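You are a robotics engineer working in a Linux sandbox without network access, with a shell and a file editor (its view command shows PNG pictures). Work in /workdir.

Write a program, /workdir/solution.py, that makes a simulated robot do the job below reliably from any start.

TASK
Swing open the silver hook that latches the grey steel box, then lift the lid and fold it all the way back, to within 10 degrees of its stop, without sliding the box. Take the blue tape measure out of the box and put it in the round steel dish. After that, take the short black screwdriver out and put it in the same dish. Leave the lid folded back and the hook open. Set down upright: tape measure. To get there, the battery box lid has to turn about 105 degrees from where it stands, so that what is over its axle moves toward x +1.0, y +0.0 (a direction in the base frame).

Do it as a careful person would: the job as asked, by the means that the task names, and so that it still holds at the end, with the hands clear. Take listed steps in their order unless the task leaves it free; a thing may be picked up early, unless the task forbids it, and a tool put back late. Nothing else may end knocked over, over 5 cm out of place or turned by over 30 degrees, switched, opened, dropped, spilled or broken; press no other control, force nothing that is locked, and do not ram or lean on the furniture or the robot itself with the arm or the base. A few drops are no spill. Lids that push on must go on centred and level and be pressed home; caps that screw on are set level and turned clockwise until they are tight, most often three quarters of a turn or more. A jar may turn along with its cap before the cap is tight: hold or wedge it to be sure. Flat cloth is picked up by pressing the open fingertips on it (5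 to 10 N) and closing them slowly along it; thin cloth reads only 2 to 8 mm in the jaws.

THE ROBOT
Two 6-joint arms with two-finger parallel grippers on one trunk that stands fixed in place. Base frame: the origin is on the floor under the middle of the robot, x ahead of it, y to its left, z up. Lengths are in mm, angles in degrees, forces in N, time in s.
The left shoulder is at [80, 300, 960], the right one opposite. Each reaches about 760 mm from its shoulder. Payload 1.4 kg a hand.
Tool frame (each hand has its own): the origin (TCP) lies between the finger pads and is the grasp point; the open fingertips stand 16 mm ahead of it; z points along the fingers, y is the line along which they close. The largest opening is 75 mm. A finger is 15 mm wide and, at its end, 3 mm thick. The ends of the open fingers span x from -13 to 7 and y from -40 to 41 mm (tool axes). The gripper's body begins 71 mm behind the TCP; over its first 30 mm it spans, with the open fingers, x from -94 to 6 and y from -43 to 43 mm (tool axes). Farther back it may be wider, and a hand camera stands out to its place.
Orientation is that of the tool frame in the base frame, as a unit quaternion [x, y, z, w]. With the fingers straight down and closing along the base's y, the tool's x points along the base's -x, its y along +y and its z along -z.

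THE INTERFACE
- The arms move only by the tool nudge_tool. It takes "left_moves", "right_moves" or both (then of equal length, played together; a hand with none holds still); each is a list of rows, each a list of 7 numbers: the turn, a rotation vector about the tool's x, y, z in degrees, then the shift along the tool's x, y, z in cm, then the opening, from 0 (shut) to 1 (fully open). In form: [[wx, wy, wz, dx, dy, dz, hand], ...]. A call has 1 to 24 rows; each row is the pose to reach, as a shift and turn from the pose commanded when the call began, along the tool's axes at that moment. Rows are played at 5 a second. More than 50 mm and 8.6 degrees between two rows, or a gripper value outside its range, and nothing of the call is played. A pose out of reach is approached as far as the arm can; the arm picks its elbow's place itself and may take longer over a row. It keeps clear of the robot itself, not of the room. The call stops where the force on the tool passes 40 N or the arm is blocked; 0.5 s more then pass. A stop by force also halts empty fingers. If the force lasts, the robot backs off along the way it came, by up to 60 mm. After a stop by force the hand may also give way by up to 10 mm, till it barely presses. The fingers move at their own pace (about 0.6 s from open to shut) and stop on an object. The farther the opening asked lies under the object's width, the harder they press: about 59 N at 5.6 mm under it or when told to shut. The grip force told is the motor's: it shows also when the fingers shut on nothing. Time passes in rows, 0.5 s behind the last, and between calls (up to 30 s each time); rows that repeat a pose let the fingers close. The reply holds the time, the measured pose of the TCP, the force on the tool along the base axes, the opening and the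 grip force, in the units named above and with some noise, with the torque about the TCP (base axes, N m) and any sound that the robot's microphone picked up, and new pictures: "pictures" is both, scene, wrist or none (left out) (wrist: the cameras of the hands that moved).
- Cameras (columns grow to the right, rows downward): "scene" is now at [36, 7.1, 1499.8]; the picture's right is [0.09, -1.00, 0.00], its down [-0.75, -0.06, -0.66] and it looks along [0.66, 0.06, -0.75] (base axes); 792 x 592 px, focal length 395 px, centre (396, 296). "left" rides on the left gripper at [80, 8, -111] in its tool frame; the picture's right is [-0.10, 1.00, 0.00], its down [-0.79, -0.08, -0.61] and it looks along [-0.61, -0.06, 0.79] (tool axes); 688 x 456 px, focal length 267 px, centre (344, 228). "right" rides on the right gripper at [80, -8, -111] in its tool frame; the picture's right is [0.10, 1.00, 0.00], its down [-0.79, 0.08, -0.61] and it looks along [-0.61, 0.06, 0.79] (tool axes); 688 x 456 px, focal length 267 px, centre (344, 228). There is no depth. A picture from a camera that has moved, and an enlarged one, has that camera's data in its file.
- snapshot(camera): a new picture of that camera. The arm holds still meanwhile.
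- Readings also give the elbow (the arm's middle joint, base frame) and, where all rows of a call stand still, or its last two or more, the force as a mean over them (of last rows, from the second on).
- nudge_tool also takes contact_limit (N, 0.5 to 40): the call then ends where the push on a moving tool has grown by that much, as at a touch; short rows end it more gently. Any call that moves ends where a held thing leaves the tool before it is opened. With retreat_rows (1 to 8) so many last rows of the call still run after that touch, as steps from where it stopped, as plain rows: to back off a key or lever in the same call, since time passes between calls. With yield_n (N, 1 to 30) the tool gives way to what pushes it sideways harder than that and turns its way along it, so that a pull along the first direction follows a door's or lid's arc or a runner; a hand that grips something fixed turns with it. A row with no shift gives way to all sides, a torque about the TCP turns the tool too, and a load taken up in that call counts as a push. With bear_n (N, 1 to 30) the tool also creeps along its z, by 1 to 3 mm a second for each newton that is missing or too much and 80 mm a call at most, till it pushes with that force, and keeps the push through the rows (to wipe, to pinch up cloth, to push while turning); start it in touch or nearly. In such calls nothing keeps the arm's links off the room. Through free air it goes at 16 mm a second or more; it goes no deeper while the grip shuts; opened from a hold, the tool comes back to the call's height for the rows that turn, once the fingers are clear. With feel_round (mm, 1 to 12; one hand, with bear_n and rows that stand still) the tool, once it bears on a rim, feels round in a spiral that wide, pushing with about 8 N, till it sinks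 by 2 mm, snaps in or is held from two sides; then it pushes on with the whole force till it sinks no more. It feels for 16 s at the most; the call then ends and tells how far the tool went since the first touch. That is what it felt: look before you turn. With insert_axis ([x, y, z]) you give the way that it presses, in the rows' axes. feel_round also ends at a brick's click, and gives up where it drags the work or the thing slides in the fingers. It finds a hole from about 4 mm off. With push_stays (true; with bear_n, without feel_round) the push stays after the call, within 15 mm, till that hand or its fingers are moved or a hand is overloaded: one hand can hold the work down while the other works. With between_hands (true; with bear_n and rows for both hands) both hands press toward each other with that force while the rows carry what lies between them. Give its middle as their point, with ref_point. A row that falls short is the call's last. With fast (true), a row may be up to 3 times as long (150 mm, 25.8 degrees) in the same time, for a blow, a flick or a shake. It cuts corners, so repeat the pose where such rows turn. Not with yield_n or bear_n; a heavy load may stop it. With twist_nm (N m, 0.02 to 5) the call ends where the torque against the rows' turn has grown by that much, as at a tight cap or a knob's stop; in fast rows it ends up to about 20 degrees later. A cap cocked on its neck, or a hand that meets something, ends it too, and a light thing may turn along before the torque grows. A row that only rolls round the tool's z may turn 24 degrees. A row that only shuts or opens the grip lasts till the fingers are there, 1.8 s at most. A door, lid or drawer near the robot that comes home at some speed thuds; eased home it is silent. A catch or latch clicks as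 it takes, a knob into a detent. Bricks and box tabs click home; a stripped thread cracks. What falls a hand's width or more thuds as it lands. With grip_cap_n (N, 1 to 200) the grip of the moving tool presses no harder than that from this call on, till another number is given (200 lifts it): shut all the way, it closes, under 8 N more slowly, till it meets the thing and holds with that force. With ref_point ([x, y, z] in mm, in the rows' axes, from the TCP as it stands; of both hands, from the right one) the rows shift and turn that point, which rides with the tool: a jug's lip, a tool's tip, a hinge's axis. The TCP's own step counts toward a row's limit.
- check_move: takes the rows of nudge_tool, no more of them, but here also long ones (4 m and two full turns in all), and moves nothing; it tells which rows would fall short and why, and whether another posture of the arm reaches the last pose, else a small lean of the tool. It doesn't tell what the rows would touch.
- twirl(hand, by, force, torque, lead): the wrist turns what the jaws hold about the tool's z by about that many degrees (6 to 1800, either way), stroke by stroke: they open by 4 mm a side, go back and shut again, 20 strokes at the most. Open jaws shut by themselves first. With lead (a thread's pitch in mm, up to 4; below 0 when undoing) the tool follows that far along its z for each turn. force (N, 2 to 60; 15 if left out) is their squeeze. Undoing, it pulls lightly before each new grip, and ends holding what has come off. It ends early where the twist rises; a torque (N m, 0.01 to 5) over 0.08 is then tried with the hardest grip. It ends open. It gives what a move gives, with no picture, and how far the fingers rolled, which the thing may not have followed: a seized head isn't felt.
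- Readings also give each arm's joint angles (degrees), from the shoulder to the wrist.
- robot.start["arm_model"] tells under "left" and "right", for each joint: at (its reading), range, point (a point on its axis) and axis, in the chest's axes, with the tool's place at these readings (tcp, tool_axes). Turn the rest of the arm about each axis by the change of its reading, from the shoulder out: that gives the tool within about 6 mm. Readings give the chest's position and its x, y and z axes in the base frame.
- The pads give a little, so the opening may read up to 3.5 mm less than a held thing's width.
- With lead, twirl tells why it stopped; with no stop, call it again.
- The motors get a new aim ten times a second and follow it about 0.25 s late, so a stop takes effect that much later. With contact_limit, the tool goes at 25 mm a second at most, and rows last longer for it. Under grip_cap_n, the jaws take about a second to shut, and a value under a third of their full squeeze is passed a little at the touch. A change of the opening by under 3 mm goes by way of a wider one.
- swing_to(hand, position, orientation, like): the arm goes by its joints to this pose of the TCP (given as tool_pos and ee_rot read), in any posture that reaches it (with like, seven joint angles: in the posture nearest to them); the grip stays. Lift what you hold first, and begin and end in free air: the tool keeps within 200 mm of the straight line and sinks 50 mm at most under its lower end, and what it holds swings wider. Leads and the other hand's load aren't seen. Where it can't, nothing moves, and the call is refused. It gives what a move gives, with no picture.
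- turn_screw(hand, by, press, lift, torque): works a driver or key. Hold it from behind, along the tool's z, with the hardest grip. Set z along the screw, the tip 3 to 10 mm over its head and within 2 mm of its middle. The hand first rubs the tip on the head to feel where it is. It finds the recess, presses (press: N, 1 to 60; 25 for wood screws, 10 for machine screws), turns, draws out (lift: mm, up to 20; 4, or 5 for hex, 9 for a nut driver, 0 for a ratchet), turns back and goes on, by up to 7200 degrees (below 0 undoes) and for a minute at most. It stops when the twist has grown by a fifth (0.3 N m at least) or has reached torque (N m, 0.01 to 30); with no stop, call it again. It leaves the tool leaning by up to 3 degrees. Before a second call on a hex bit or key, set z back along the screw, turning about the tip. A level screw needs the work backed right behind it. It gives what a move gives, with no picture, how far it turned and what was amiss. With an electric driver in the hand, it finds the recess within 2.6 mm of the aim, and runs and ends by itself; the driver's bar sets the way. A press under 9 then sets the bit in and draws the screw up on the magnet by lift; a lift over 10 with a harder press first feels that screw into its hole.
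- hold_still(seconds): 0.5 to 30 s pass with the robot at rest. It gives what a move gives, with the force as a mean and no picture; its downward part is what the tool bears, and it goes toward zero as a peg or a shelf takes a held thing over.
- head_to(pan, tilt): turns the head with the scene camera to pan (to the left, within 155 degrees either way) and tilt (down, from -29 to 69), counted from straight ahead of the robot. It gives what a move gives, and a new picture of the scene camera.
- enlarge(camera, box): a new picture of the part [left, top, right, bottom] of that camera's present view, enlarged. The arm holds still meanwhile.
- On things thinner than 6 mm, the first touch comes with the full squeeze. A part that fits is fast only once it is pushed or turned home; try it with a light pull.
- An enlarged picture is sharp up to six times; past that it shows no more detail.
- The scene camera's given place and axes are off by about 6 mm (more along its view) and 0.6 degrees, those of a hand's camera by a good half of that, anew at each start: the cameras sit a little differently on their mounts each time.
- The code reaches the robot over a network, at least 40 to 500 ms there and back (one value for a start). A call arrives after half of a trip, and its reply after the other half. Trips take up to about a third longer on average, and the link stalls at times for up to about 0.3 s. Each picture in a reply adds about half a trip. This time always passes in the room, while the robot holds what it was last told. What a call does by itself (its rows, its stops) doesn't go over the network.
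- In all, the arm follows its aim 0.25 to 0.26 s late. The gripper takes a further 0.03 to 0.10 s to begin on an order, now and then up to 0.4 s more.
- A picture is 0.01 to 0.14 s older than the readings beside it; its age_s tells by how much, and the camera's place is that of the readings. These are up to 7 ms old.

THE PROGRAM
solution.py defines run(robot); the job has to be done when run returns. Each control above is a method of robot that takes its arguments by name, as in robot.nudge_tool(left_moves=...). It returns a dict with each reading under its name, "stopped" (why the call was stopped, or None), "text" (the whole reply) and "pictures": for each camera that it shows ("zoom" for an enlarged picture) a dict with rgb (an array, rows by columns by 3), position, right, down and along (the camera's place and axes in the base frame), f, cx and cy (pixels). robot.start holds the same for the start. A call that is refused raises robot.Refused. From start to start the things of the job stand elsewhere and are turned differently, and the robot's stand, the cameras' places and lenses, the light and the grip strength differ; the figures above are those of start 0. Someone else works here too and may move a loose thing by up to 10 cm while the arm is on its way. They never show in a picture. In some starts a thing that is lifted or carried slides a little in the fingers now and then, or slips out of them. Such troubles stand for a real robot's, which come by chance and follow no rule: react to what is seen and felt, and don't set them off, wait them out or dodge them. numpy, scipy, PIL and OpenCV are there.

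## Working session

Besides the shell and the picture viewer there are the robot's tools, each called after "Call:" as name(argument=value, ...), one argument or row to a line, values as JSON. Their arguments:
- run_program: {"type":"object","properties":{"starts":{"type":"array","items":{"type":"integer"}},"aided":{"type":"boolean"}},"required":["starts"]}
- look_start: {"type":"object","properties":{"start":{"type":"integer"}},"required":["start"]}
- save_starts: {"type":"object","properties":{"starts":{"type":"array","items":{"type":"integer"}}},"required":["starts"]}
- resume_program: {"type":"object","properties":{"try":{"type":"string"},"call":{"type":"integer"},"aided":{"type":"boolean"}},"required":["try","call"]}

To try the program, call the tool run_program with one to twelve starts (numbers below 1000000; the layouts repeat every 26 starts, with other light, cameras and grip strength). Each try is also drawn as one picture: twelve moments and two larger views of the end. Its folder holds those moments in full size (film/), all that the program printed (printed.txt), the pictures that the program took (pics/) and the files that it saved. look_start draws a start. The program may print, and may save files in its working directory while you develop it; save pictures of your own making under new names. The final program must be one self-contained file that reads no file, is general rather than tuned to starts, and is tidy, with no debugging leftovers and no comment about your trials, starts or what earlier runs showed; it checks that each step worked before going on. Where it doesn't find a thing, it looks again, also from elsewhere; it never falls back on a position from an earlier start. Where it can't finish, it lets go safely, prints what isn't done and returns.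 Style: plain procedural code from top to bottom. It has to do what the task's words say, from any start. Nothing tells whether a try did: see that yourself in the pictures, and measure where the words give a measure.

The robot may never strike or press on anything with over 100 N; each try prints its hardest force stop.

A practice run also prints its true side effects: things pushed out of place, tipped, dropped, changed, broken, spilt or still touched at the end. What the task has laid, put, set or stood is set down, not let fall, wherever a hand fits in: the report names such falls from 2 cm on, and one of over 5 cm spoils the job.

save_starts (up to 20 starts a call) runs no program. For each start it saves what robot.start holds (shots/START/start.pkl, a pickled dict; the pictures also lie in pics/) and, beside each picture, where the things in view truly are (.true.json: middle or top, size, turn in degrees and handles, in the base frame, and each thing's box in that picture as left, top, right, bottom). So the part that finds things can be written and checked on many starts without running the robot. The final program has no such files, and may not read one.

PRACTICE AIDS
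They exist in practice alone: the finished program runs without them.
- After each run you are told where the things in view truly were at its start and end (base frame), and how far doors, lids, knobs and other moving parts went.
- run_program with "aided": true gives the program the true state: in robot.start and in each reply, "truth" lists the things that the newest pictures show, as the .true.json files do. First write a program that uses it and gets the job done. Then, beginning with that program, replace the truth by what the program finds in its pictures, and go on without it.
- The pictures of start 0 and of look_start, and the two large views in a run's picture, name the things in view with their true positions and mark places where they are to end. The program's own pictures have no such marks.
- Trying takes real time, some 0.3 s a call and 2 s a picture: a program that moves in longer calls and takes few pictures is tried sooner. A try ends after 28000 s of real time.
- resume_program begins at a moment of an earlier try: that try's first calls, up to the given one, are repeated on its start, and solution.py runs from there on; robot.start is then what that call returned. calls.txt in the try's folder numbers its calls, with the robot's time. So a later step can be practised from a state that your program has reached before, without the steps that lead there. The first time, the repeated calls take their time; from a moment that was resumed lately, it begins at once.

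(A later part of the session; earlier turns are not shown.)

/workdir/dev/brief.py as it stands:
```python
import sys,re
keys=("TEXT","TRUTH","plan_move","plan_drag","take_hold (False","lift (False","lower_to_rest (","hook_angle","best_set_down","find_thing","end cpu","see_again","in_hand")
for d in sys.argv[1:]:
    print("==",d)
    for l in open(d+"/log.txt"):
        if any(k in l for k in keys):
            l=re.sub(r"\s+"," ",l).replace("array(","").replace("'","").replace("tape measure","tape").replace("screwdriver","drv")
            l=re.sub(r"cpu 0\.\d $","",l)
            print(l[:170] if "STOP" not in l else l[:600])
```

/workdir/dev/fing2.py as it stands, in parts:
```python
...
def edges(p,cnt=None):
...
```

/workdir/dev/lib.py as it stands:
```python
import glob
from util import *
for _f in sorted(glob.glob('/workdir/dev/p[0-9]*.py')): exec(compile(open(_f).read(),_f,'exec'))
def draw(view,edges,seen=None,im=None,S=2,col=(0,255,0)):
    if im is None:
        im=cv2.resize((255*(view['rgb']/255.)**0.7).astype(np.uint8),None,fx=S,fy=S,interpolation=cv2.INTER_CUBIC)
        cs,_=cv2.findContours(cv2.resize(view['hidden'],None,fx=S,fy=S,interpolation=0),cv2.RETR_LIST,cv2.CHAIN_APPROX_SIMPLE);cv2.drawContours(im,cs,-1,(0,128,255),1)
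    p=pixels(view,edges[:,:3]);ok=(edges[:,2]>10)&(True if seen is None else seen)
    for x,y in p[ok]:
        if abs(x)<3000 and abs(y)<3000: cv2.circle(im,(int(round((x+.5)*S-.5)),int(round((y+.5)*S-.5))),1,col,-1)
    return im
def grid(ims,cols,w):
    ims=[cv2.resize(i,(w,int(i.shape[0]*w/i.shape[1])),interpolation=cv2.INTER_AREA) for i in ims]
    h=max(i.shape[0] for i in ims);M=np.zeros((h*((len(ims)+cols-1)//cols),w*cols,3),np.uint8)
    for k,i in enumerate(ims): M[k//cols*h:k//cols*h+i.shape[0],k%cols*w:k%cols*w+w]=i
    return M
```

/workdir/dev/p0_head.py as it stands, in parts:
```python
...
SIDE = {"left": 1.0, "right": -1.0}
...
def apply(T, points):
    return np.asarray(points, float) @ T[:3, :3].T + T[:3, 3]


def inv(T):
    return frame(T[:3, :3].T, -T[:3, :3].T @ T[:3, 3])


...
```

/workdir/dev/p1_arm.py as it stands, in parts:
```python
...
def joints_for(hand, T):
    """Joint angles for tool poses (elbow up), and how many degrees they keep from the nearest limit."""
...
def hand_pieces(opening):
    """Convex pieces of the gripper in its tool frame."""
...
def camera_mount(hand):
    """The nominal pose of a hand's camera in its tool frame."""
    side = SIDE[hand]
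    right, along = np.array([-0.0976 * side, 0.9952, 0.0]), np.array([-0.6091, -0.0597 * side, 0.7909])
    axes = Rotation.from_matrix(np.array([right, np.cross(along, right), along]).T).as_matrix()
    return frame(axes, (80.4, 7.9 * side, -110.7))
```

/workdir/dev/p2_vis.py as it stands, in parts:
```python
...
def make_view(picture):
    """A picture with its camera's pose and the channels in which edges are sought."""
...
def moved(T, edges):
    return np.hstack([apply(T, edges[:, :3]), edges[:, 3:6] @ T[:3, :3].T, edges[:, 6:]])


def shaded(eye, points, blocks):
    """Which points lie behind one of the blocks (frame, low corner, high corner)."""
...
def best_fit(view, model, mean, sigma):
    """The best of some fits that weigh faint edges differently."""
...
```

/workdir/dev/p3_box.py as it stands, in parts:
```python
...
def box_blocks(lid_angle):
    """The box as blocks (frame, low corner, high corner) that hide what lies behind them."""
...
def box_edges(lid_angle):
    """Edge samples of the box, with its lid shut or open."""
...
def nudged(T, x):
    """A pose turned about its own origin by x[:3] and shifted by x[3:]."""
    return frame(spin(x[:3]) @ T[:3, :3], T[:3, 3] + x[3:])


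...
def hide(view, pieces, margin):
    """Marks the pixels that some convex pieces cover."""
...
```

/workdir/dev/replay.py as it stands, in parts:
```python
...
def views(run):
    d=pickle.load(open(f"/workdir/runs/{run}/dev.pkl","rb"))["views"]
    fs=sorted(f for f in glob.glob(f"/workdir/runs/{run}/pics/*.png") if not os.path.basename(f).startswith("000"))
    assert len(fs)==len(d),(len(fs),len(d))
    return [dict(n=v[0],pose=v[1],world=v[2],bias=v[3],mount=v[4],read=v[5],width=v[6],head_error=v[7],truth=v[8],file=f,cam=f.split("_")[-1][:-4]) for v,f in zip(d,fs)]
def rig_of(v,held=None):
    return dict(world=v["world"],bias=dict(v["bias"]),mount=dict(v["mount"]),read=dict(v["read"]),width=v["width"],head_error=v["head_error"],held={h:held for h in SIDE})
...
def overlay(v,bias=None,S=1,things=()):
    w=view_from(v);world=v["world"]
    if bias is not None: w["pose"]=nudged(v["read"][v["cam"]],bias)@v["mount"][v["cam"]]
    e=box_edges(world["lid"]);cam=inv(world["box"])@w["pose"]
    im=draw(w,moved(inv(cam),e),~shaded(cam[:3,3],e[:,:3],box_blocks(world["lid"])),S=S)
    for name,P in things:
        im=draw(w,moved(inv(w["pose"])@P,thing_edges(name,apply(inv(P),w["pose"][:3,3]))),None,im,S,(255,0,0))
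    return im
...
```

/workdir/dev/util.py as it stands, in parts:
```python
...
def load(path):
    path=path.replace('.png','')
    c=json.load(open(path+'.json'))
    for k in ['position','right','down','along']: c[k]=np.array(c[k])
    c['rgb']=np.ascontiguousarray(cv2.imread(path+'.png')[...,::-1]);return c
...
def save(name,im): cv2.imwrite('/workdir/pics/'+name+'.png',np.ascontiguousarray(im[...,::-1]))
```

```bash
cd /workdir/runs; python ../dev/brief.py 013_start47 | cut -c1-170 | tail -n +5; grep -n "find_dish\|locate_dish" 013_start46/log.txt | cut -c1-150
```

```text
[54 130s] TRUTH {hook: 67.4,  lid: 105.0, tape: [-12, -51, 764, -90] tilt 1, stub: [-10, 59, 764, -90] tilt 0} 
[60 143s] find_thing (tape, [-11.6, -49.2, 764. , 92. ])) cpu 1.6 
[60 143s] find_thing (drv, [-10.5, 59.3, 764. , -90.8])) cpu 2.2 
[60 143s] plan_move {hand: left, opening: 58.0, score: -42.9, option: [180.0, 40.0, 0.0, 0.0, 0.0, 17.0], rest: True} cpu 5.4 
[64 167s] see_again (tape, [-10.5, -50.7, 764. , 90.5])) 
[67 171s] see_again (tape, [-10. , -48.9, 764. , 90. ])) 
[73 181s] best_set_down {score: -40.8, option: [0.0, 10.0], rest: False} [-110. -270. 760. 135.] 
[76 187s] TRUTH {tape: [-128, -246, 827, -47] tilt 8} 
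[78 191s] TRUTH {tape: [-111, -260, 782, -46] tilt 8} 
[83 197s] lower_to_rest (2.1, planned, [-113.4, -266.6, 798.1, 135. ])) 
[88 203s] TRUTH {tape: [-101, -274, 760, -46] tilt 1} 
[88 203s] see_again (tape, [-117. , -268. , 760. , 135.1])) 
[88 203s] plan_move {hand: right, opening: 58.0, score: -20.1, option: [180.0, 50.0, -6.0, 0.0, 0.0, 16.8], rest: False} 
[95 229s] see_again (tape, [-101.1, -273.3, 760. , 133.8])) 
[95 229s] take_hold (False, tape) cpu 3.7 
[95 229s] plan_move {hand: right, opening: 75.0, score: -23.7, option: [180.0, 50.0, -6.0, 15.0, 0.0, 16.8], rest: False} 
[98 233s] see_again (tape, [-101.5, -274.2, 760. , 131.6])) 
[100 237s] see_again (tape, None) 
[101 240s] take_hold (False, tape) cpu 3.2 
[108 255s] find_thing (tape, None) cpu 1.9 
[110 259s] find_thing (tape, None) cpu 1.3 
[112 262s] find_thing (tape, [ -98.9, -275.1, 760. , -47.3])) cpu 3.7 
[112 262s] plan_move {hand: right, opening: 58.0, score: -24.1, option: [0.0, 50.0, 0.0, 15.0, 0.0, 16.8], rest: False} 
[117 280s] see_again (tape, [ -98.4, -271.9, 760. , -42.1])) 
[121 285s] TRUTH {tape: [-102, -274, 760, -44] tilt 1} 
[121 285s] see_again (tape, [-103.3, -273.8, 760. , -44.3])) 
[126 293s] best_set_down {score: -16.8, option: [0.0, -10.0], rest: False} [ -21.6 -341.7 774. -15.2] 
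[128 296s] TRUTH {tape: [-41, -334, 817, -12] tilt 15} 
[129 299s] TRUTH {tape: [-49, -330, 800, -11] tilt 13} 
[133 304s] TRUTH {tape: [-39, -342, 774, -14] tilt 2, stee: [-41, -373, 760, -7] tilt 0} 
[134 308s] best_set_down None None 
[134 308s] best_set_down {score: 0.0, option: [0.0, 0.0], rest: False} [-110. -270. 760. 15.] 
[136 310s] TRUTH {tape: [-147, -278, 779, 12] tilt 17, stee: [-127, -299, 760, 21] tilt 0} 
[138 314s] TRUTH {tape: [-124, -276, 774, 16] tilt 2, stee: [-128, -300, 760, 19] tilt 0} 
[143 323s] lower_to_rest (68.8, planned, [-114.7, -271.3, 792.9, -165. ])) 
[144 325s] best_set_down {score: 0.0, option: [0.0, 0.0], rest: False} [-110. -270. 760. 15.] 
[146 327s] TRUTH {tape: [-155, -281, 779, 15] tilt 23} 
[148 331s] TRUTH {tape: [-142, -280, 772, 15] tilt 20} 
[153 340s] lower_to_rest (43.6, planned, [-114.7, -271.3, 792.9, -165. ])) 
[154 341s] best_set_down {score: 0.0, option: [0.0, 0.0], rest: False} [-110. -270. 760. 15.] 
[156 343s] TRUTH {tape: [-140, -290, 810, 13] tilt 27, stee: [-128, -299, 760, 18] tilt 0} 
[158 349s] TRUTH {tape: [-146, -281, 772, 15] tilt 27} 
[163 358s] lower_to_rest (49.6, planned, [-114.7, -271.3, 792.9, -165. ])) 
[164 360s] best_set_down {score: 0.0, option: [0.0, 0.0], rest: False} [-110. -270. 760. 15.] 
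[166 362s] TRUTH {tape: [-148, -286, 808, 13] tilt 36, stee: [-127, -299, 760, 18] tilt 0} 
[168 366s] TRUTH {tape: [-140, -279, 772, 14] tilt 27} 
[173 373s] lower_to_rest (57.9, planned, [-114.7, -271.3, 792.9, -165. ])) 
[174 375s] best_set_down {score: 0.0, option: [0.0, 0.0], rest: False} [-110. -270. 760. 15.] 
[176 376s] TRUTH {tape: [-150, -290, 807, 13] tilt 38} 
[178 381s] TRUTH {tape: [-147, -277, 772, 14] tilt 27} 
[183 390s] lower_to_rest (82.5, planned, [-114.7, -271.3, 792.9, -165. ])) 
[184 392s] best_set_down {score: 0.0, option: [0.0, 0.0], rest: False} [-110. -270. 760. 15.] 
[186 394s] TRUTH {tape: [-170, -279, 780, 16] tilt 41, stee: [-128, -299, 758, 17] tilt 2} 
[188 398s] TRUTH {tape: [-138, -279, 772, 15] tilt 28, stee: [-127, -299, 760, 17] tilt 0} 
[193 405s] lower_to_rest (61.4, planned, [-114.7, -271.3, 792.9, -165. ])) 
[194 407s] best_set_down {score: -0.4, option: [0.0, 0.0], rest: False} [-110. -270. 760. 30.] 
[196 409s] TRUTH {tape: [-144, -295, 801, 28] tilt 31} 
[198 413s] TRUTH {tape: [-147, -286, 772, 29] tilt 29} 
[203 421s] lower_to_rest (60.1, planned, [-114.2, -272.4, 792.9, -150. ])) 
[204 422s] best_set_down {score: -2.2, option: [0.0, 0.0], rest: False} [-110. -270. 760. 30.] 
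[206 424s] TRUTH {tape: [-152, -284, 788, 29] tilt 32} 
[208 428s] TRUTH {tape: [-136, -287, 772, 28] tilt 29} 
[211 433s] lower_to_rest (77.7, planned, [-114.2, -272.4, 792.9, -150. ])) 
[212 435s] best_set_down {score: -3.8, option: [0.0, 0.0], rest: False} [-110. -270. 760. 30.] 
[214 436s] TRUTH {tape: [-154, -281, 781, 30] tilt 31} 
[216 440s] TRUTH {tape: [-135, -287, 772, 28] tilt 29} 
[219 445s] lower_to_rest (75.2, planned, [-114.2, -272.4, 792.9, -150. ])) 
[220 447s] best_set_down {score: -5.7, option: [0.0, 0.0], rest: False} [-110. -270. 760. 30.] 
[222 448s] TRUTH {tape: [-151, -281, 780, 29] tilt 27} 
[224 453s] TRUTH {tape: [-130, -288, 772, 28] tilt 25} 
[227 458s] lower_to_rest (68.8, planned, [-114.2, -272.4, 792.9, -150. ])) 
[228 460s] end cpu 117 
20:[12 37s]   find_dish False cpu 0.2
22:[13 39s]   find_dish False cpu 0.3
24:[14 42s]   find_dish False cpu 0.3
26:[15 46s]   find_dish False cpu 0.3
28:[16 48s]   find_dish [211.  779.3   0. ] cpu 0.2
31:[18 50s]   find_dish False cpu 0.3
102:[66 149s]   find_dish False cpu 0.3
104:[67 151s]   find_dish False cpu 0.3
106:[68 154s]   find_dish False cpu 0.5
108:[69 158s]   find_dish False cpu 0.4
110:[70 160s]   find_dish [210.6 777.1   0. ] cpu 0.3
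113:[72 162s]   find_dish False cpu 0.4
166:[89 216s]   find_dish False cpu 0.4
168:[90 219s]   find_dish False cpu 0.3
170:[91 222s]   find_dish False cpu 0.3
172:[92 225s]   find_dish False cpu 0.3
174:[93 228s]   find_dish False cpu 0.2
```

```bash
cd /workdir/runs; grep -n "^\[\(7[3-9]\|8[3-8]\|12[2-9]\|13[0-6]\) " 013_start47/log.txt | grep -v "TRUTH\|fit_thing" | cut -d: -f2- | sed 's/  */ /g' | cut -c1-150
```

```text
[73 181s] glide<lift l at [-18. -19.1 870. ] lag [ -6.5 8.3 -22.3] F [-1.4 -0.8 -5.1] w 31.8 54.7 
[73 181s] lift (True, 'tape measure') cpu 0.0
[73 181s] best_set_down {'score': -40.8, 'option': [0.0, 10.0], 'rest': False} [-110. -270. 760. 135.]
[73 181s] free_path 4 cpu 0.1
[75 187s] travel<set_down l at [-133.5 -241.7 870.1] lag [ -4.1 8.9 -20.3] F [ 1.1 3.5 -2.2] w 31.8 55.3 
[76 187s] hand_view cpu 0.0
[76 187s] fit locate_hand [ 0.1 1.9 0.8 -6.6 9.4 -5.8] share 0.95 n 151 se [0.1 0.1 0.2 2.7 1. 0.3]
[76 187s] fit locate_hand [ 0.1 1.9 0.1 -19. 4.9 -5.8] share 0.98 n 156 se [0.2 0.1 0.2 2.1 0.7 0.3]
[76 187s] fit locate_dish [724.1 -67.9 0.3 1.7 0.1 -19. 4.9 -5.2] share 0.91 n 34 se [1.8 0.8 0.4 0.4 0. 0. 0. 1.1]
[76 187s] fit locate_dish [722.1 -67.9 0.3 1.8 0.1 -19. 4.9 -5.5] share 0.91 n 34 se [1.7 0.7 0.4 0.4 0. 0. 0. 1.1]
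[76 187s] fit locate_dish [645.6 -26.5 -0.1 2.5 0.1 -19. 4.9 -7.5] share 0.44 n 52 se [2. 1.4 0.5 0.4 0. 0. 0. 1.1]
[76 187s] fit locate_dish [591.1 -52.3 0.2 2. 0.1 -19. 4.9 -6.4] share 0.20 n 76 se [0.9 0.7 0.5 0.5 0. 0. 0. 0.9]
[76 187s] locate_dish (False, array([ -30. , -372.7, 0. ])) cpu 0.6
[76 187s] free_path 2 cpu 0.0
[77 191s] travel<set_down l at [-126.2 -249. 823.1] lag [ -6.1 10.8 -13.8] F [-0.4 3.4 -1.3] w 31.8 55.2 
[78 191s] hand_view cpu 0.0
[78 191s] fit locate_hand [ 0.6 0.8 0.7 -6.4 7.7 -6.5] share 0.97 n 38 se [0.6 1.1 0.3 1.1 0.5 0.7]
[78 191s] fit locate_hand [ 0.7 0.6 0.8 -5.6 8.1 -6.3] share 0.97 n 38 se [0.8 1.5 0.3 0.9 0.5 0.7]
[78 191s] fit locate_dish [745. -53.1 2.8 -7.3 0.1 -19. 4.9 -12.3] share 0.88 n 33 se [4.5 1.7 0.3 0.8 0.1 0.1 0.1 2.1]
[78 191s] fit locate_dish [724.6 -63.9 1. 1.4 0.1 -19. 4.9 -5.8] share 0.97 n 31 se [2.2 0.8 0.4 0.6 0.1 0.1 0.1 1.4]
[78 191s] fit locate_dish [660.7 72. 1.3 -2.4 0.1 -19. 4.9 -9.7] share 0.78 n 27 se [5.9 1.4 1. 0.5 0.1 0.1 0.1 1.3]
[78 191s] fit locate_dish [579.7 -55.4 -2.2 2.7 0.1 -19. 4.9 -9.3] share 0.26 n 73 se [1.7 1. 0.4 0.6 0.1 0.1 0.1 0.7]
[78 191s] locate_dish (False, array([ -30. , -372.7, 0. ])) cpu 0.5
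[79 193s] glide<lower_to_rest l at [-124.4 -250. 803. ] lag [ -6.9 12.5 -18.4] F [-1.7 11.6 -1. ] w 31.8 54.7 
[83 197s] lower_to_rest<call l at [-118. -263.7 800.7] lag [-5.5 6.6 -9.7] F [-0.4 -3.7 -2.1] w 31.8 54.7 
[83 197s] lower_to_rest (2.1, 'planned', array([-113.4, -266.6, 798.1, 135. ])) cpu 0.0
[84 198s] set_fingers<let_go l at [-115.5 -269.6 806.1] lag [-3.1 0.7 -4.3] F [-0.6 -4.5 -0.3] w 42.6 0.2 
[85 200s] glide<let_go l at [-120.1 -259.9 833.2] lag [ 2.1 3. -11.8] F [-0.4 5.7 -1.9] w 42.6 0.1 
[86 202s] glide<let_go l at [-129.7 -250.9 883.3] lag [ 1.6 2.8 -15.1] F [ 1.6 2.3 -3.1] w 42.6 0.1 
[87 203s] set_fingers<set_down l at [-130.1 -251.2 883.8] lag [ 1.2 2.5 -14.6] F [ 1.3 -4. -1.9] w 74.7 0.1 
[88 203s] hand_view cpu 0.0
[88 203s] see_again ('tape measure', array([-117. , -268. , 760. , 135.1])) cpu 0.2
[88 203s] plan_move {'hand': 'right', 'opening': 58.0, 'score': -20.1, 'option': [180.0, 50.0, -6.0, 0.0, 0.0, 16.8], 'rest': False} cpu 0.7
[88 203s] free_path 4 cpu 2.1
[122 288s] glide<take_hold r at [-110.3 -268.5 806.1] lag [-1.1 1.6 4.5] F [-9.9 5.1 2. ] w 58.1 0.0 
[123 289s] settle<take_hold r at [-107.1 -272. 793.6] lag [-1.9 1.3 3.5] F [-2.1 0.9 1.5] w 58.1 0.1 
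[124 290s] set_fingers<take_hold r at [-106.6 -272.6 794. ] lag [-1.4 0.6 3.9] F [-6.1 2. 1.6] w 31.9 55.5 
[124 290s] take_hold (True, 'tape measure') cpu 2.5
[125 292s] glide<lift r at [-114.5 -268.8 796. ] lag [ -3.8 1.3 -17.4] F [ 3.8 -0.4 -3.3] w 31.9 55.0 
[126 293s] glide<lift r at [-137.4 -258.2 853.4] lag [-11.4 2.8 -32.9] F [ 4.9 -0.9 -5.6] w 31.4 54.9 
[126 293s] lift (True, 'tape measure') cpu 0.0
[126 293s] best_set_down {'score': -16.8, 'option': [0.0, -10.0], 'rest': False} [ -21.6 -341.7 774. -15.2]
[126 293s] free_path 3 cpu 0.1
[127 296s] travel<set_down r at [ -64.9 -326.4 860.2] lag [-13.5 7.2 -42.3] F [13.6 -6.2 -4.2] w 31.4 55.1 
[128 296s] hand_view cpu 0.0
[128 296s] fit locate_hand [ 7. -9.6 -0.5 -6.3 5.6 46. ] share 0.85 n 155 se [0.2 0.2 0.5 2.4 1.4 0.5]
[128 296s] fit locate_hand [ 8.6 -11. -0.5 -10.3 -1. 19.6] share 0.53 n 137 se [0.8 0.5 0.7 2.6 6.1 4.2]
[128 296s] fit locate_hand [ 6.8 -9.5 -0.4 -6.1 5.1 47. ] share 0.87 n 156 se [0.1 0.2 0.5 2.5 1.4 0.5]
[128 296s] fit locate_hand [ 8.4 -10.6 -1.4 -7.6 10.3 38.3] share 0.79 n 130 se [0.3 0.3 0.6 2.7 1.6 1.2]
[128 296s] fit locate_dish [734.4 -64. 6.4 -10.7 -0.4 -6.1 5.1 50.7] share 0.50 n 54 se [2. 2.3 0.5 0.4 0. 0. 0. 1. ]
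[128 296s] fit locate_dish [798.1 66. 6.7 -9.4 -0.4 -6.1 5.1 46.5] share 0.39 n 80 se [1.9 1.5 0.4 0.4 0. 0. 0. 1.1]
[128 296s] fit locate_dish [757.5 141.1 6.8 -9.7 -0.4 -6.1 5.1 46.6] share 0.42 n 65 se [2.8 3. 0.4 0.4 0. 0. 0. 1.3]
[128 296s] fit locate_dish [ 915.8 -104.6 6.8 -9.2 -0.4 -6.1 5.1 46.3] share 0.40 n 75 se [3.2 1.4 0.5 0.3 0. 0. 0. 1.3]
[128 296s] locate_dish (False, array([ -30. , -372.6, 0. ])) cpu 0.7
[129 299s] face cpu 0.1
[129 299s] find_dish [ -31.5 -371.3 0. ] cpu 0.3
[130 301s] face cpu 0.1
[131 301s] head_view cpu 0.1
[131 301s] find_dish [ -28.8 -372.6 0. ] cpu 0.3
[131 301s] free_path 2 cpu 0.0
[132 304s] travel<set_down r at [ -22.3 -345.2 887.3] lag [13.3 -7.6 37.6] F [ 3.7 -3.2 2.7] w 31.5 54.6 
[133 304s] hand_view cpu 0.1
[133 304s] fit locate_hand [ 1.5 -7. -0.1 -9.8 9.4 42.9] share 0.21 n 111 se [0.5 0.5 0.8 2.6 3.3 3.2]
[133 304s] fit locate_hand [ 1.5 -8. -0.3 -8.2 8.9 42.9] share 0.19 n 109 se [0.5 0.7 0.8 2.7 3.3 3.3]
[133 304s] fit locate_hand [ 1.4 -7.6 -0.2 -9.2 9.1 42.9] share 0.21 n 111 se [0.5 0.5 0.7 2.5 3.3 3.2]
[133 304s] fit locate_hand [ 1.3 -1.5 1.2 -13.6 11.3 39.4] share 0.52 n 112 se [0.5 0.4 0.7 2.1 3.3 3.2]
[133 304s] fit locate_hand [ 1.4 -1.3 1. -14.3 10.8 38.3] share 0.51 n 110 se [0.8 0.5 0.8 2.7 5.2 5. ]
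[133 304s] fit locate_hand [ 1.1 -1.4 0.1 -16.7 12.5 38.8] share 0.44 n 108 se [0.9 0.5 0.9 3.1 5.2 5. ]
[133 304s] fit locate_hand [ 1.4 -1.3 1. -14.3 10.8 38.3] share 0.51 n 110 se [0.8 0.5 0.8 2.7 5.2 5. ]
[133 304s] fit locate_hand [ 1.4 -1.3 1.1 -14.2 10.8 38.2] share 0.51 n 110 se [0.8 0.5 0.8 2.7 5.2 5. ]
[133 304s] fit locate_dish [737.8 -52.5 4.1 -13.7 -0.4 -6.1 5.1 40.4] share 0.31 n 48 se [2. 5.3 0.7 0.6 0.1 0.1 0.1 1.2]
[133 304s] fit locate_dish [860.5 -12.7 5.3 -10.1 -0.4 -6.1 5.1 45. ] share 0.58 n 60 se [3.6 1.6 0.4 0.3 0.1 0.1 0.1 1.2]
[133 304s] fit locate_dish [861.2 -25.6 3.5 -10.1 -0.4 -6.1 5.1 45.6] share 0.59 n 66 se [3.9 1.6 0.4 0.3 0.1 0.1 0.1 1.4]
[133 304s] fit locate_dish [885.8 92.5 3.8 -22.3 -0.4 -6.1 5.1 29.7] share 0.80 n 60 se [4.9 4.5 0.3 0.3 0.1 0.1 0.1 0.9]
[133 304s] locate_dish (True, array([ 178.4, -369. , 0. ])) cpu 0.5
[134 308s] glide<set_down r at [ -31.6 -343.3 903.5] lag [ 2.7 -9.7 -2.3] F [-7.7 2.4 -2.3] w 31.5 55.2 
[134 308s] best_set_down None None
[134 308s] best_set_down {'score': 0.0, 'option': [0.0, 0.0], 'rest': False} [-110. -270. 760. 15.]
[134 308s] free_path 2 cpu 0.0
[135 310s] travel<set_down r at [-135.3 -281.2 868.7] lag [ 1.2 -4.1 -16.5] F [ 2. -0.6 -2.2] w 31.4 54.7 
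[136 310s] hand_view cpu 0.0
[136 310s] fit locate_hand [ 3.6 -5.2 0.2 -6.2 -0.5 22.5] share 0.83 n 394 se [0.1 0.1 0.1 0.5 0.6 0.3]
[136 310s] fit locate_hand [ 3.6 -5.2 0.2 -6.2 -0.5 22.5] share 0.83 n 394 se [0.1 0.1 0.1 0.5 0.7 0.3]
[136 310s] fit locate_hand [ 4. -5.6 -0. -7. -2.5 22.1] share 0.83 n 281 se [0.1 0.1 0.1 0.5 0.7 0.4]
[136 310s] fit locate_hand [ 3.6 -5.1 0.2 -6.2 -0.4 22.5] share 0.83 n 394 se [0.1 0.1 0.1 0.5 0.7 0.3]
[136 310s] fit locate_dish [876.8 95.5 4.5 -6.9 0.2 -6.2 -0.5 24.1] share 0.47 n 59 se [3.6 3.2 0.5 0.4 0. 0. 0. 1.4]
[136 310s] fit locate_dish [780.8 55.3 3.4 -5.2 0.2 -6.2 -0.5 22.4] share 0.65 n 54 se [3.6 2.3 0.5 0.4 0. 0. 0. 1.3]
[136 310s] fit locate_dish [908.5 108.7 3.4 -5. 0.2 -6.2 -0.5 22.3] share 0.63 n 60 se [4.5 3. 0.5 0.3 0. 0. 0. 1.4]
[136 310s] fit locate_dish [ 901.9 -102.3 3.8 -5.4 0.2 -6.2 -0.5 22.4] share 0.52 n 56 se [4.6 2.4 0.6 0.3 0. 0. 0. 1.3]
[136 310s] locate_dish (False, array([ 178.4, -369. , 0. ])) cpu 0.5
[136 310s] free_path 2 cpu 0.0
```

```bash
cd /workdir/dev; python - <<'EOF'
from replay import *
from PIL import Image
V=views("013_start47");ims=[]
for v in V:
    if v["n"] in (76,100,128) and v["cam"] in SIDE:
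        print(v["n"],v["bias"][v["cam"]]);ims.append(np.asarray(overlay(v)))
        if v["n"]==128: ims.append(np.asarray(overlay(v,np.array([6.8,-9.5,-0.4,-6.1,5.1,47.]))))
Image.fromarray(np.vstack([np.hstack(ims[:2]),np.hstack(ims[2:])])).save("../pics/t.png")
EOF
grep "fit locate_hand" ../runs/013_start47/log.txt | sed -n '1,200p' | awk '{$3="";$4="";print}' | sed 's/  */ /g' | grep "^\[\(95\|98\|100\|117\|121\) "
```

```text
76 [-0.16  2.13  1.11 -6.79  8.9  -3.44]
100 [  3.21  -2.05   0.68 -10.74   7.41   4.96]
128 [  3.85  -2.83  -1.69 -13.25   0.43   7.8 ]
[95 229s] [ 3.2 -1.7 0.3 -8.5 6.8 6.1] share 0.91 n 171 se [0.1 0.2 0.1 0.9 0.6 0.6]
[95 229s] [ 3.2 -1.7 0.3 -8.5 6.8 6.2] share 0.91 n 171 se [0.1 0.2 0.1 0.9 0.6 0.6]
[95 229s] [ 3.2 -1.7 0.3 -8.5 6.8 6.2] share 0.91 n 171 se [0.1 0.2 0.1 0.9 0.6 0.6]
[95 229s] [ 3.8 -2.2 0.4 -10.2 5.3 6.2] share 0.89 n 176 se [0.2 0.2 0.1 0.9 0.6 0.7]
[98 233s] [ 3.2 -2. 0.7 -10.8 7.4 5. ] share 0.94 n 231 se [0.1 0.1 0.1 0.6 0.7 0.5]
[98 233s] [ 3.2 -2. 0.7 -11.2 6.8 5.2] share 0.94 n 230 se [0.1 0.1 0.1 0.9 1. 0.6]
[98 233s] [ 3.1 -1.9 0.7 -12.4 5.3 5.8] share 0.93 n 231 se [0.1 0.2 0.1 1.1 1.3 0.7]
[98 233s] [ 3.2 -2. 0.7 -10.7 7.4 5. ] share 0.95 n 230 se [0.1 0.1 0.1 0.6 0.7 0.5]
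[100 237s] [ 3.9 -1. -2. -13.9 12.8 6.6] share 0.60 n 124 se [0.4 0.4 0.1 1.9 1.9 2.1]
[100 237s] [ 3.9 -1. -2. -13.9 12.8 6.7] share 0.60 n 124 se [0.4 0.4 0.1 1.9 1.9 2.1]
[100 237s] [ 2.6 0.2 -2. -12.4 14.3 6.9] share 0.63 n 108 se [0.4 0.4 0.1 1.8 1.9 2.2]
[100 237s] [ 2.5 0.2 -2. -14.4 12.3 3.4] share 0.58 n 108 se [0.4 0.4 0.1 2.4 2.5 3.4]
[100 237s] [ 2.5 0.3 -2. -12.2 14.6 7.1] share 0.65 n 108 se [0.6 0.6 0.1 2.9 2.9 3.5]
[100 237s] [ 3.3 -0.5 -2. -12.5 14.3 -4.2] share 0.66 n 100 se [0.3 0.3 0.1 3.7 3.7 2. ]
[100 237s] [ 3.6 -0.8 -2. -12.4 14.3 -4.5] share 0.66 n 105 se [0.2 0.2 0.1 3.7 3.7 2.1]
[100 237s] [ 3.6 -0.7 -2. -12.5 14.2 -4.5] share 0.64 n 104 se [0.2 0.3 0.1 3.7 3.7 2.1]
[117 280s] [ 3.4 -1.8 0.6 -12.2 5.2 3.5] share 0.90 n 221 se [0.1 0.1 0.1 0.6 0.6 0.4]
[117 280s] [ 3.4 -1.8 0.6 -12.2 5.2 3.5] share 0.91 n 221 se [0.1 0.1 0.1 0.6 0.6 0.4]
[117 280s] [ 3.1 -1.5 0.6 -12.1 5.1 4.9] share 0.95 n 220 se [0.1 0.1 0.1 0.6 0.6 0.5]
[117 280s] [ 3.2 -1.6 0.6 -12.1 5.1 4.7] share 0.95 n 220 se [0.1 0.1 0.1 0.6 0.6 0.5]
[121 285s] [ 3.9 -2.8 -1.7 -13.3 0.4 7.8] share 0.99 n 101 se [0.2 0.2 0.1 0.4 0.4 0.4]
```

View /workdir/pics/t.png

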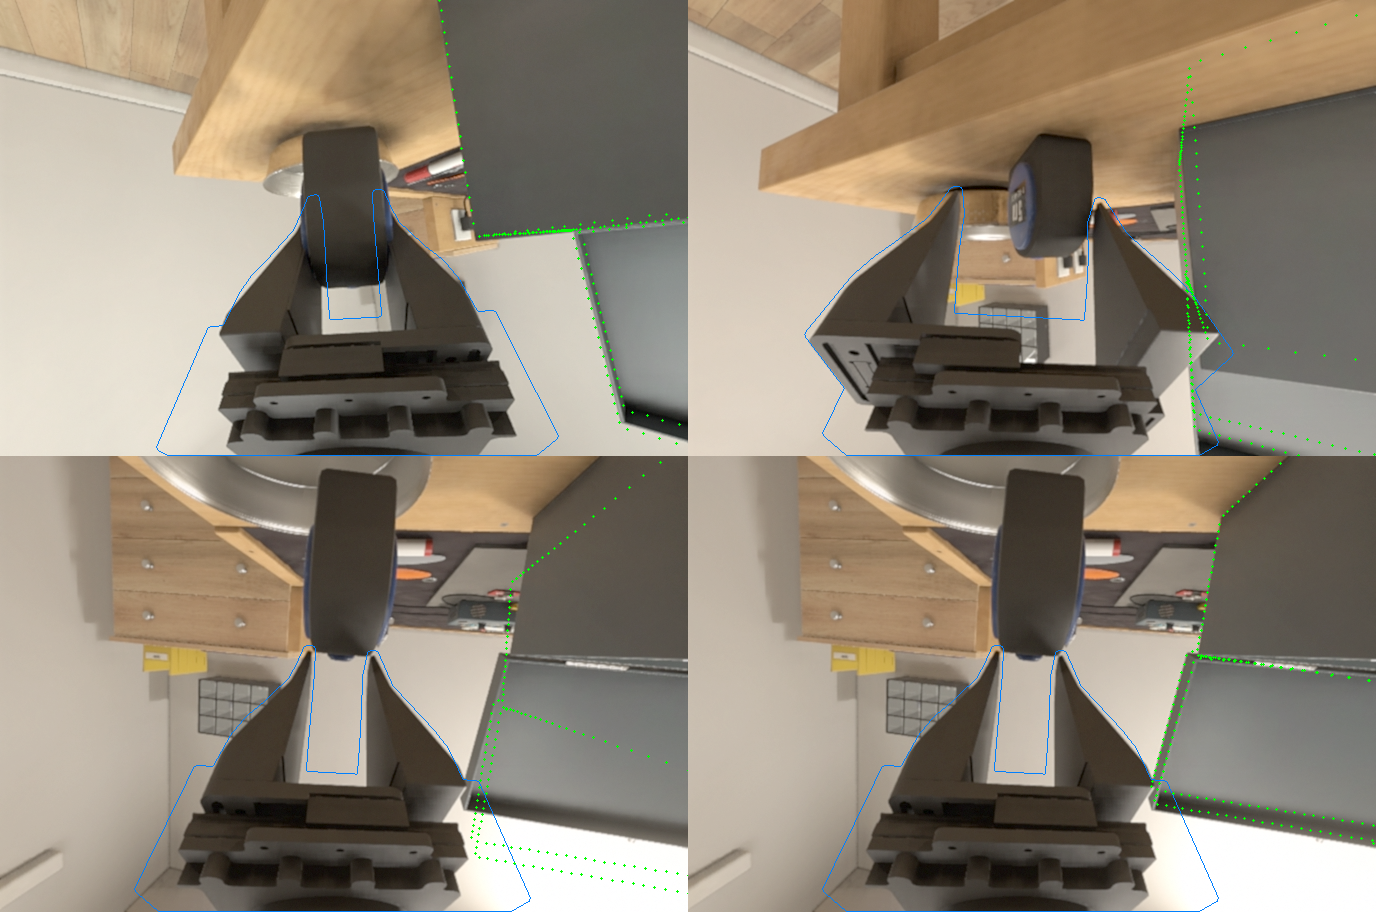

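```bash
cd /workdir/dev; python - <<'EOF'
from replay import *
import json
np.set_printoptions(precision=1,suppress=True)
d=pickle.load(open("../runs/013_start47/dev.pkl","rb"))
L=[l for l in open("../runs/013_start47/log.txt") if " lag [" in l]
for l,(hand,who,q0,qc,q) in zip(L,d["log"]):
    n=int(l[1:].split()[0])
    if 122<=n<=137: print(n,who[:18],qc,q-qc)
for v in views("013_start47"):
    if v["n"] in (121,128,133,136):
        j=json.load(open(v["file"][:-4]+".json"));print(v["n"],joints_for("right",v["read"]["right"])[0],{k:j[k] for k in j if k in("age_s","time")},v["width"]["right"])
EOF
sed -n 124,134p ../runs/013_start47/calls.txt | cut -c1-160
```

```text
122 glide<take_hold [ 26.9  60.6  65.9   8.1 100.9   6.3] [ 0.2 -0.9  0.8  0.   0.5  0.3]
123 settle<take_hold [ 26.6  62.8  64.4   7.  100.3   6. ] [ 0.  -0.9  0.9  0.1  0.1  0.4]
124 set_fingers<take_h [ 26.6  62.8  64.4   7.  100.3   6. ] [ 0.  -0.8  0.8  0.1  0.2  0.2]
125 glide<lift [ 26.8  58.8  66.8   8.7 100.5   6.3] [ 0.   1.8 -0.2 -0.  -0.  -0.1]
126 glide<lift [ 27.2  48.4  68.9  17.  100.8   6.6] [-0.1  2.8 -0.1  2.  -0.3 -0.4]
127 travel<set_down [19.5 71.7 27.9 23.2 80.4 -7.8] [ 0.1  3.3 -1.4  4.6  0.2  0.2]
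132 travel<set_down [20.1 82.1 27.  14.8 82.8 -7.5] [-0.1 -1.4 -1.8 -2.2  0.1 -0.3]
134 glide<set_down [20.6 68.8 40.9  8.8 83.4 -7.5] [-0.5  1.   0.1 -3.   0.4 -0.4]
135 travel<set_down [ 15.4  71.3  26.   55.7  57.1 -24.1] [ 0.1  2.  -0.7 -1.   1.4 -0.6]
137 travel<set_down [ 18.1  62.8  54.9  27.3  60.7 -31.2] [-0.7 -5.2 -1.6 -7.6 -2.4  0.5]
121 [ 27.5  55.4  69.7   8.3 102.8   8.1] {'age_s': 0.035} 58.1
128 [19.6 75.5 26.1 28.  80.8 -7.4] {'age_s': 0.022} 31.4
133 [20.1 80.3 26.2 12.1 83.  -7.8] {'age_s': 0.025} 31.5
136 [ 15.5  73.3  24.6  54.7  58.5 -24.6] {'age_s': 0.038} 31.4
124 289.9 s nudge_tool
125 291.6 s nudge_tool
126 293.3 s nudge_tool
127 296.1 s nudge_tool
128 296.4 s snapshot
129 299.4 s head_to
130 301.0 s head_to
131 301.4 s enlarge
132 304.4 s nudge_tool
133 304.6 s snapshot
134 308.4 s nudge_tool
```

```bash
cd /workdir; cat > solution.py <<'EOF'
import numpy as np
def run(robot):
    def show(r):
        t=[x for x in r.get("truth") or [] if x["name"]=="tape measure"]
        print(r.get("time"),r.get("right_tool_pos"),r.get("right_joint angles"),r.get("right_grip_width"),[(x["centre"],x["tilt"]) for x in t],[(k,np.round(p["position"]).tolist()) for k,p in (r.get("pictures") or {}).items()])
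    show(robot.start)
    for k in range(3):
        show(robot.snapshot(camera="right"))
    show(robot.hold_still(seconds=1))
    show(robot.snapshot(camera="right"))
EOF
```

```text
(no output)
```

Call:
resume_program(
  try="013_start47",
  call=127,
  aided=true,
)

```text
start 47: the program ran to its end; ended at 297 s after 5 calls; force stops 0; side effects: tape measure is still touched; picture: runs/014_start47/film.png
truly, at the start (base frame, mm): battery box hook middle [430.0, 137.0, 880.0], turned to 0.0 degrees (shut 0.0, open 70.0); battery box lid middle [500.0, 219.0, 904.0], turned to -0.0 degrees (shut 0.0, open 105.0); dish top [744.0, -66.0, 774.0], turned 50.0 degrees; steel parts dish middle [744.0, -66.0, 781.0], turned 50.0 degrees; sanding block middle [233.0, 445.0, 775.0], turned -45.0 degrees; spinner nut middle [277.0, 787.0, 874.0], turned -89.0 degrees; black propeller middle [288.0, 788.0, 874.0], turned -89.0 degrees; motor bell middle [311.0, 788.0, 874.0], turned to 0.0 degrees (shut 0.0, open 360.0); 4 mm hex key middle [491.0, 470.0, 762.0], turned -25.0 degrees; big battery middle [396.0, 707.0, 781.0], turned -167.0 degrees; steel battery box middle [502.0, 219.0, 821.0], turned -45.0 degrees; logger's USB plug middle [570.0, 571.0, 764.0], turned 141.0 degrees
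truly, at the end (base frame, mm): battery box hook middle [443.0, 124.0, 858.0], turned to 66.0 degrees (shut 0.0, open 70.0); battery box lid middle [606.0, 325.0, 980.0], turned to 105.0 degrees (shut 0.0, open 105.0); tape measure middle [696.0, -51.0, 841.0], turned 33.0 degrees; dish top [744.0, -66.0, 774.0], turned 50.0 degrees; stubby screwdriver middle [453.0, 255.0, 780.0], turned -45.0 degrees; steel parts dish middle [744.0, -66.0, 781.0], turned 50.0 degrees; marker pen middle [854.0, 91.0, 769.0], turned -42.0 degrees; grey propeller middle [899.0, 122.0, 765.0], turned -39.0 degrees; steel battery box middle [502.0, 219.0, 821.0], turned -45.0 degrees; orange propeller middle [938.0, 167.0, 765.0], turned -49.0 degrees; washer middle [905.0, 266.0, 761.0], turned -45.0 degrees; cell checker middle [702.0, 333.0, 773.0], turned -37.0 degrees
truly, parts that move: battery box hook turns from 0 (shut) to 70 (open) degrees: 0 at the start, 0 to 66 on the way, 66 at the end; battery box lid turns from 0 (shut) to 105 (open) degrees: -0 at the start, -0 to 105 on the way, 105 at the end; motor bell turns from 0 (shut) to 360 (open) degrees: 0 at the start, 0 to 0 on the way, 0 at the end
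294.1 [699.1, -50.5, 855.1] [19.6, 74.9, 0.0, 26.5, 27.5, 81.1, -7.3] 31.5 [] []
None None None None [([707.0, -47.0, 858.0], 14)] [('right', [582.0, -129.0, 850.0])]
None None None None [([706.0, -48.0, 854.0], 14)] [('right', [584.0, -129.0, 851.0])]
None None None None [([701.0, -49.0, 851.0], 13)] [('right', [588.0, -128.0, 861.0])]
296.7 [709.1, -47.1, 875.4] [19.6, 73.9, 0.0, 26.4, 24.8, 81.0, -7.4] 31.5 [([696.0, -51.0, 841.0], 12)] []
None None None None [([696.0, -51.0, 841.0], 12)] [('right', [596.0, -125.0, 872.0])]
```

```bash
cd /workdir/dev; ls ../runs/014_start47/pics | grep png | tail -5; python - <<'EOF'
from replay import *
from PIL import Image
np.set_printoptions(precision=1,suppress=True)
v=[x for x in views("013_start47") if x["n"]==128][0]
fs=sorted(glob.glob("../runs/014_start47/pics/*right.png"))[-4:];ims=[]
for f in fs:
    view=make_view(load(f));read=view["pose"]@inv(camera_mount("right"))
    best=None
    for b0 in (v["bias"]["right"],np.array([6.8,-9.5,-0.4,-6.1,5.1,47.]),np.array([5,-6,-1,-9,3,27.])):
        rig=rig_of(v);rig["read"]["right"]=read;rig["bias"]["right"]=b0.copy()
        w=make_view(load(f));hide(w,[apply(nudged(read,b0),p) for p in hand_pieces(31.4)],3)
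        world=v["world"];edges,blocks=box_edges(105.),box_blocks(105.)
        def model(x,vis):
            c=inv(world["box"])@nudged(read,x)@rig["mount"]["right"]
            return moved(inv(c),edges),vis and ~shaded(c[:3,3],edges[:,:3],blocks)
        r=best_fit(w,model,b0,np.repeat([3.,7.],3))
        if best is None or r[1]>best[1]: best=r
    print(f[-14:],"read",read[:3,3],joints_for("right",read)[0],"bias",best[0],round(best[1],2),"true",read[:3,3]+best[0][3:])
    ims.append(cv2.resize(load(f)["rgb"],None,fx=.55,fy=.55))
Image.fromarray(np.hstack(ims)).save("../pics/t.png")
EOF
```

```text
159_right.png
160_right.png
161_right.png
164_right.png
/159_right.png read [694.9 -52.1 840.6] [19.6 76.2 26.1 28.4 81.1 -7.3] bias [ 6.3 -9.3  0.3 -0.4  4.1 55.5] 0.91 true [694.5 -48.  896. ]
/160_right.png read [697.  -51.4 843.1] [19.6 76.1 26.1 27.8 81.1 -7.3] bias [ 5.7 -8.3  0.8 -1.6  2.2 50.7] 0.88 true [695.4 -49.1 893.8]
/161_right.png read [700.5 -50.3 857. ] [19.6 74.7 26.8 26.8 81.1 -7.3] bias [  5.2  -6.4   0.3 -11.2   0.   32.6] 0.88 true [689.3 -50.3 889.7]
/164_right.png read [708.6 -47.1 875.6] [19.6 73.7 26.7 24.6 81.  -7.3] bias [  3.1  -2.2   1.3 -20.8  -5.5   7.8] 0.88 true [687.9 -52.6 883.3]
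```

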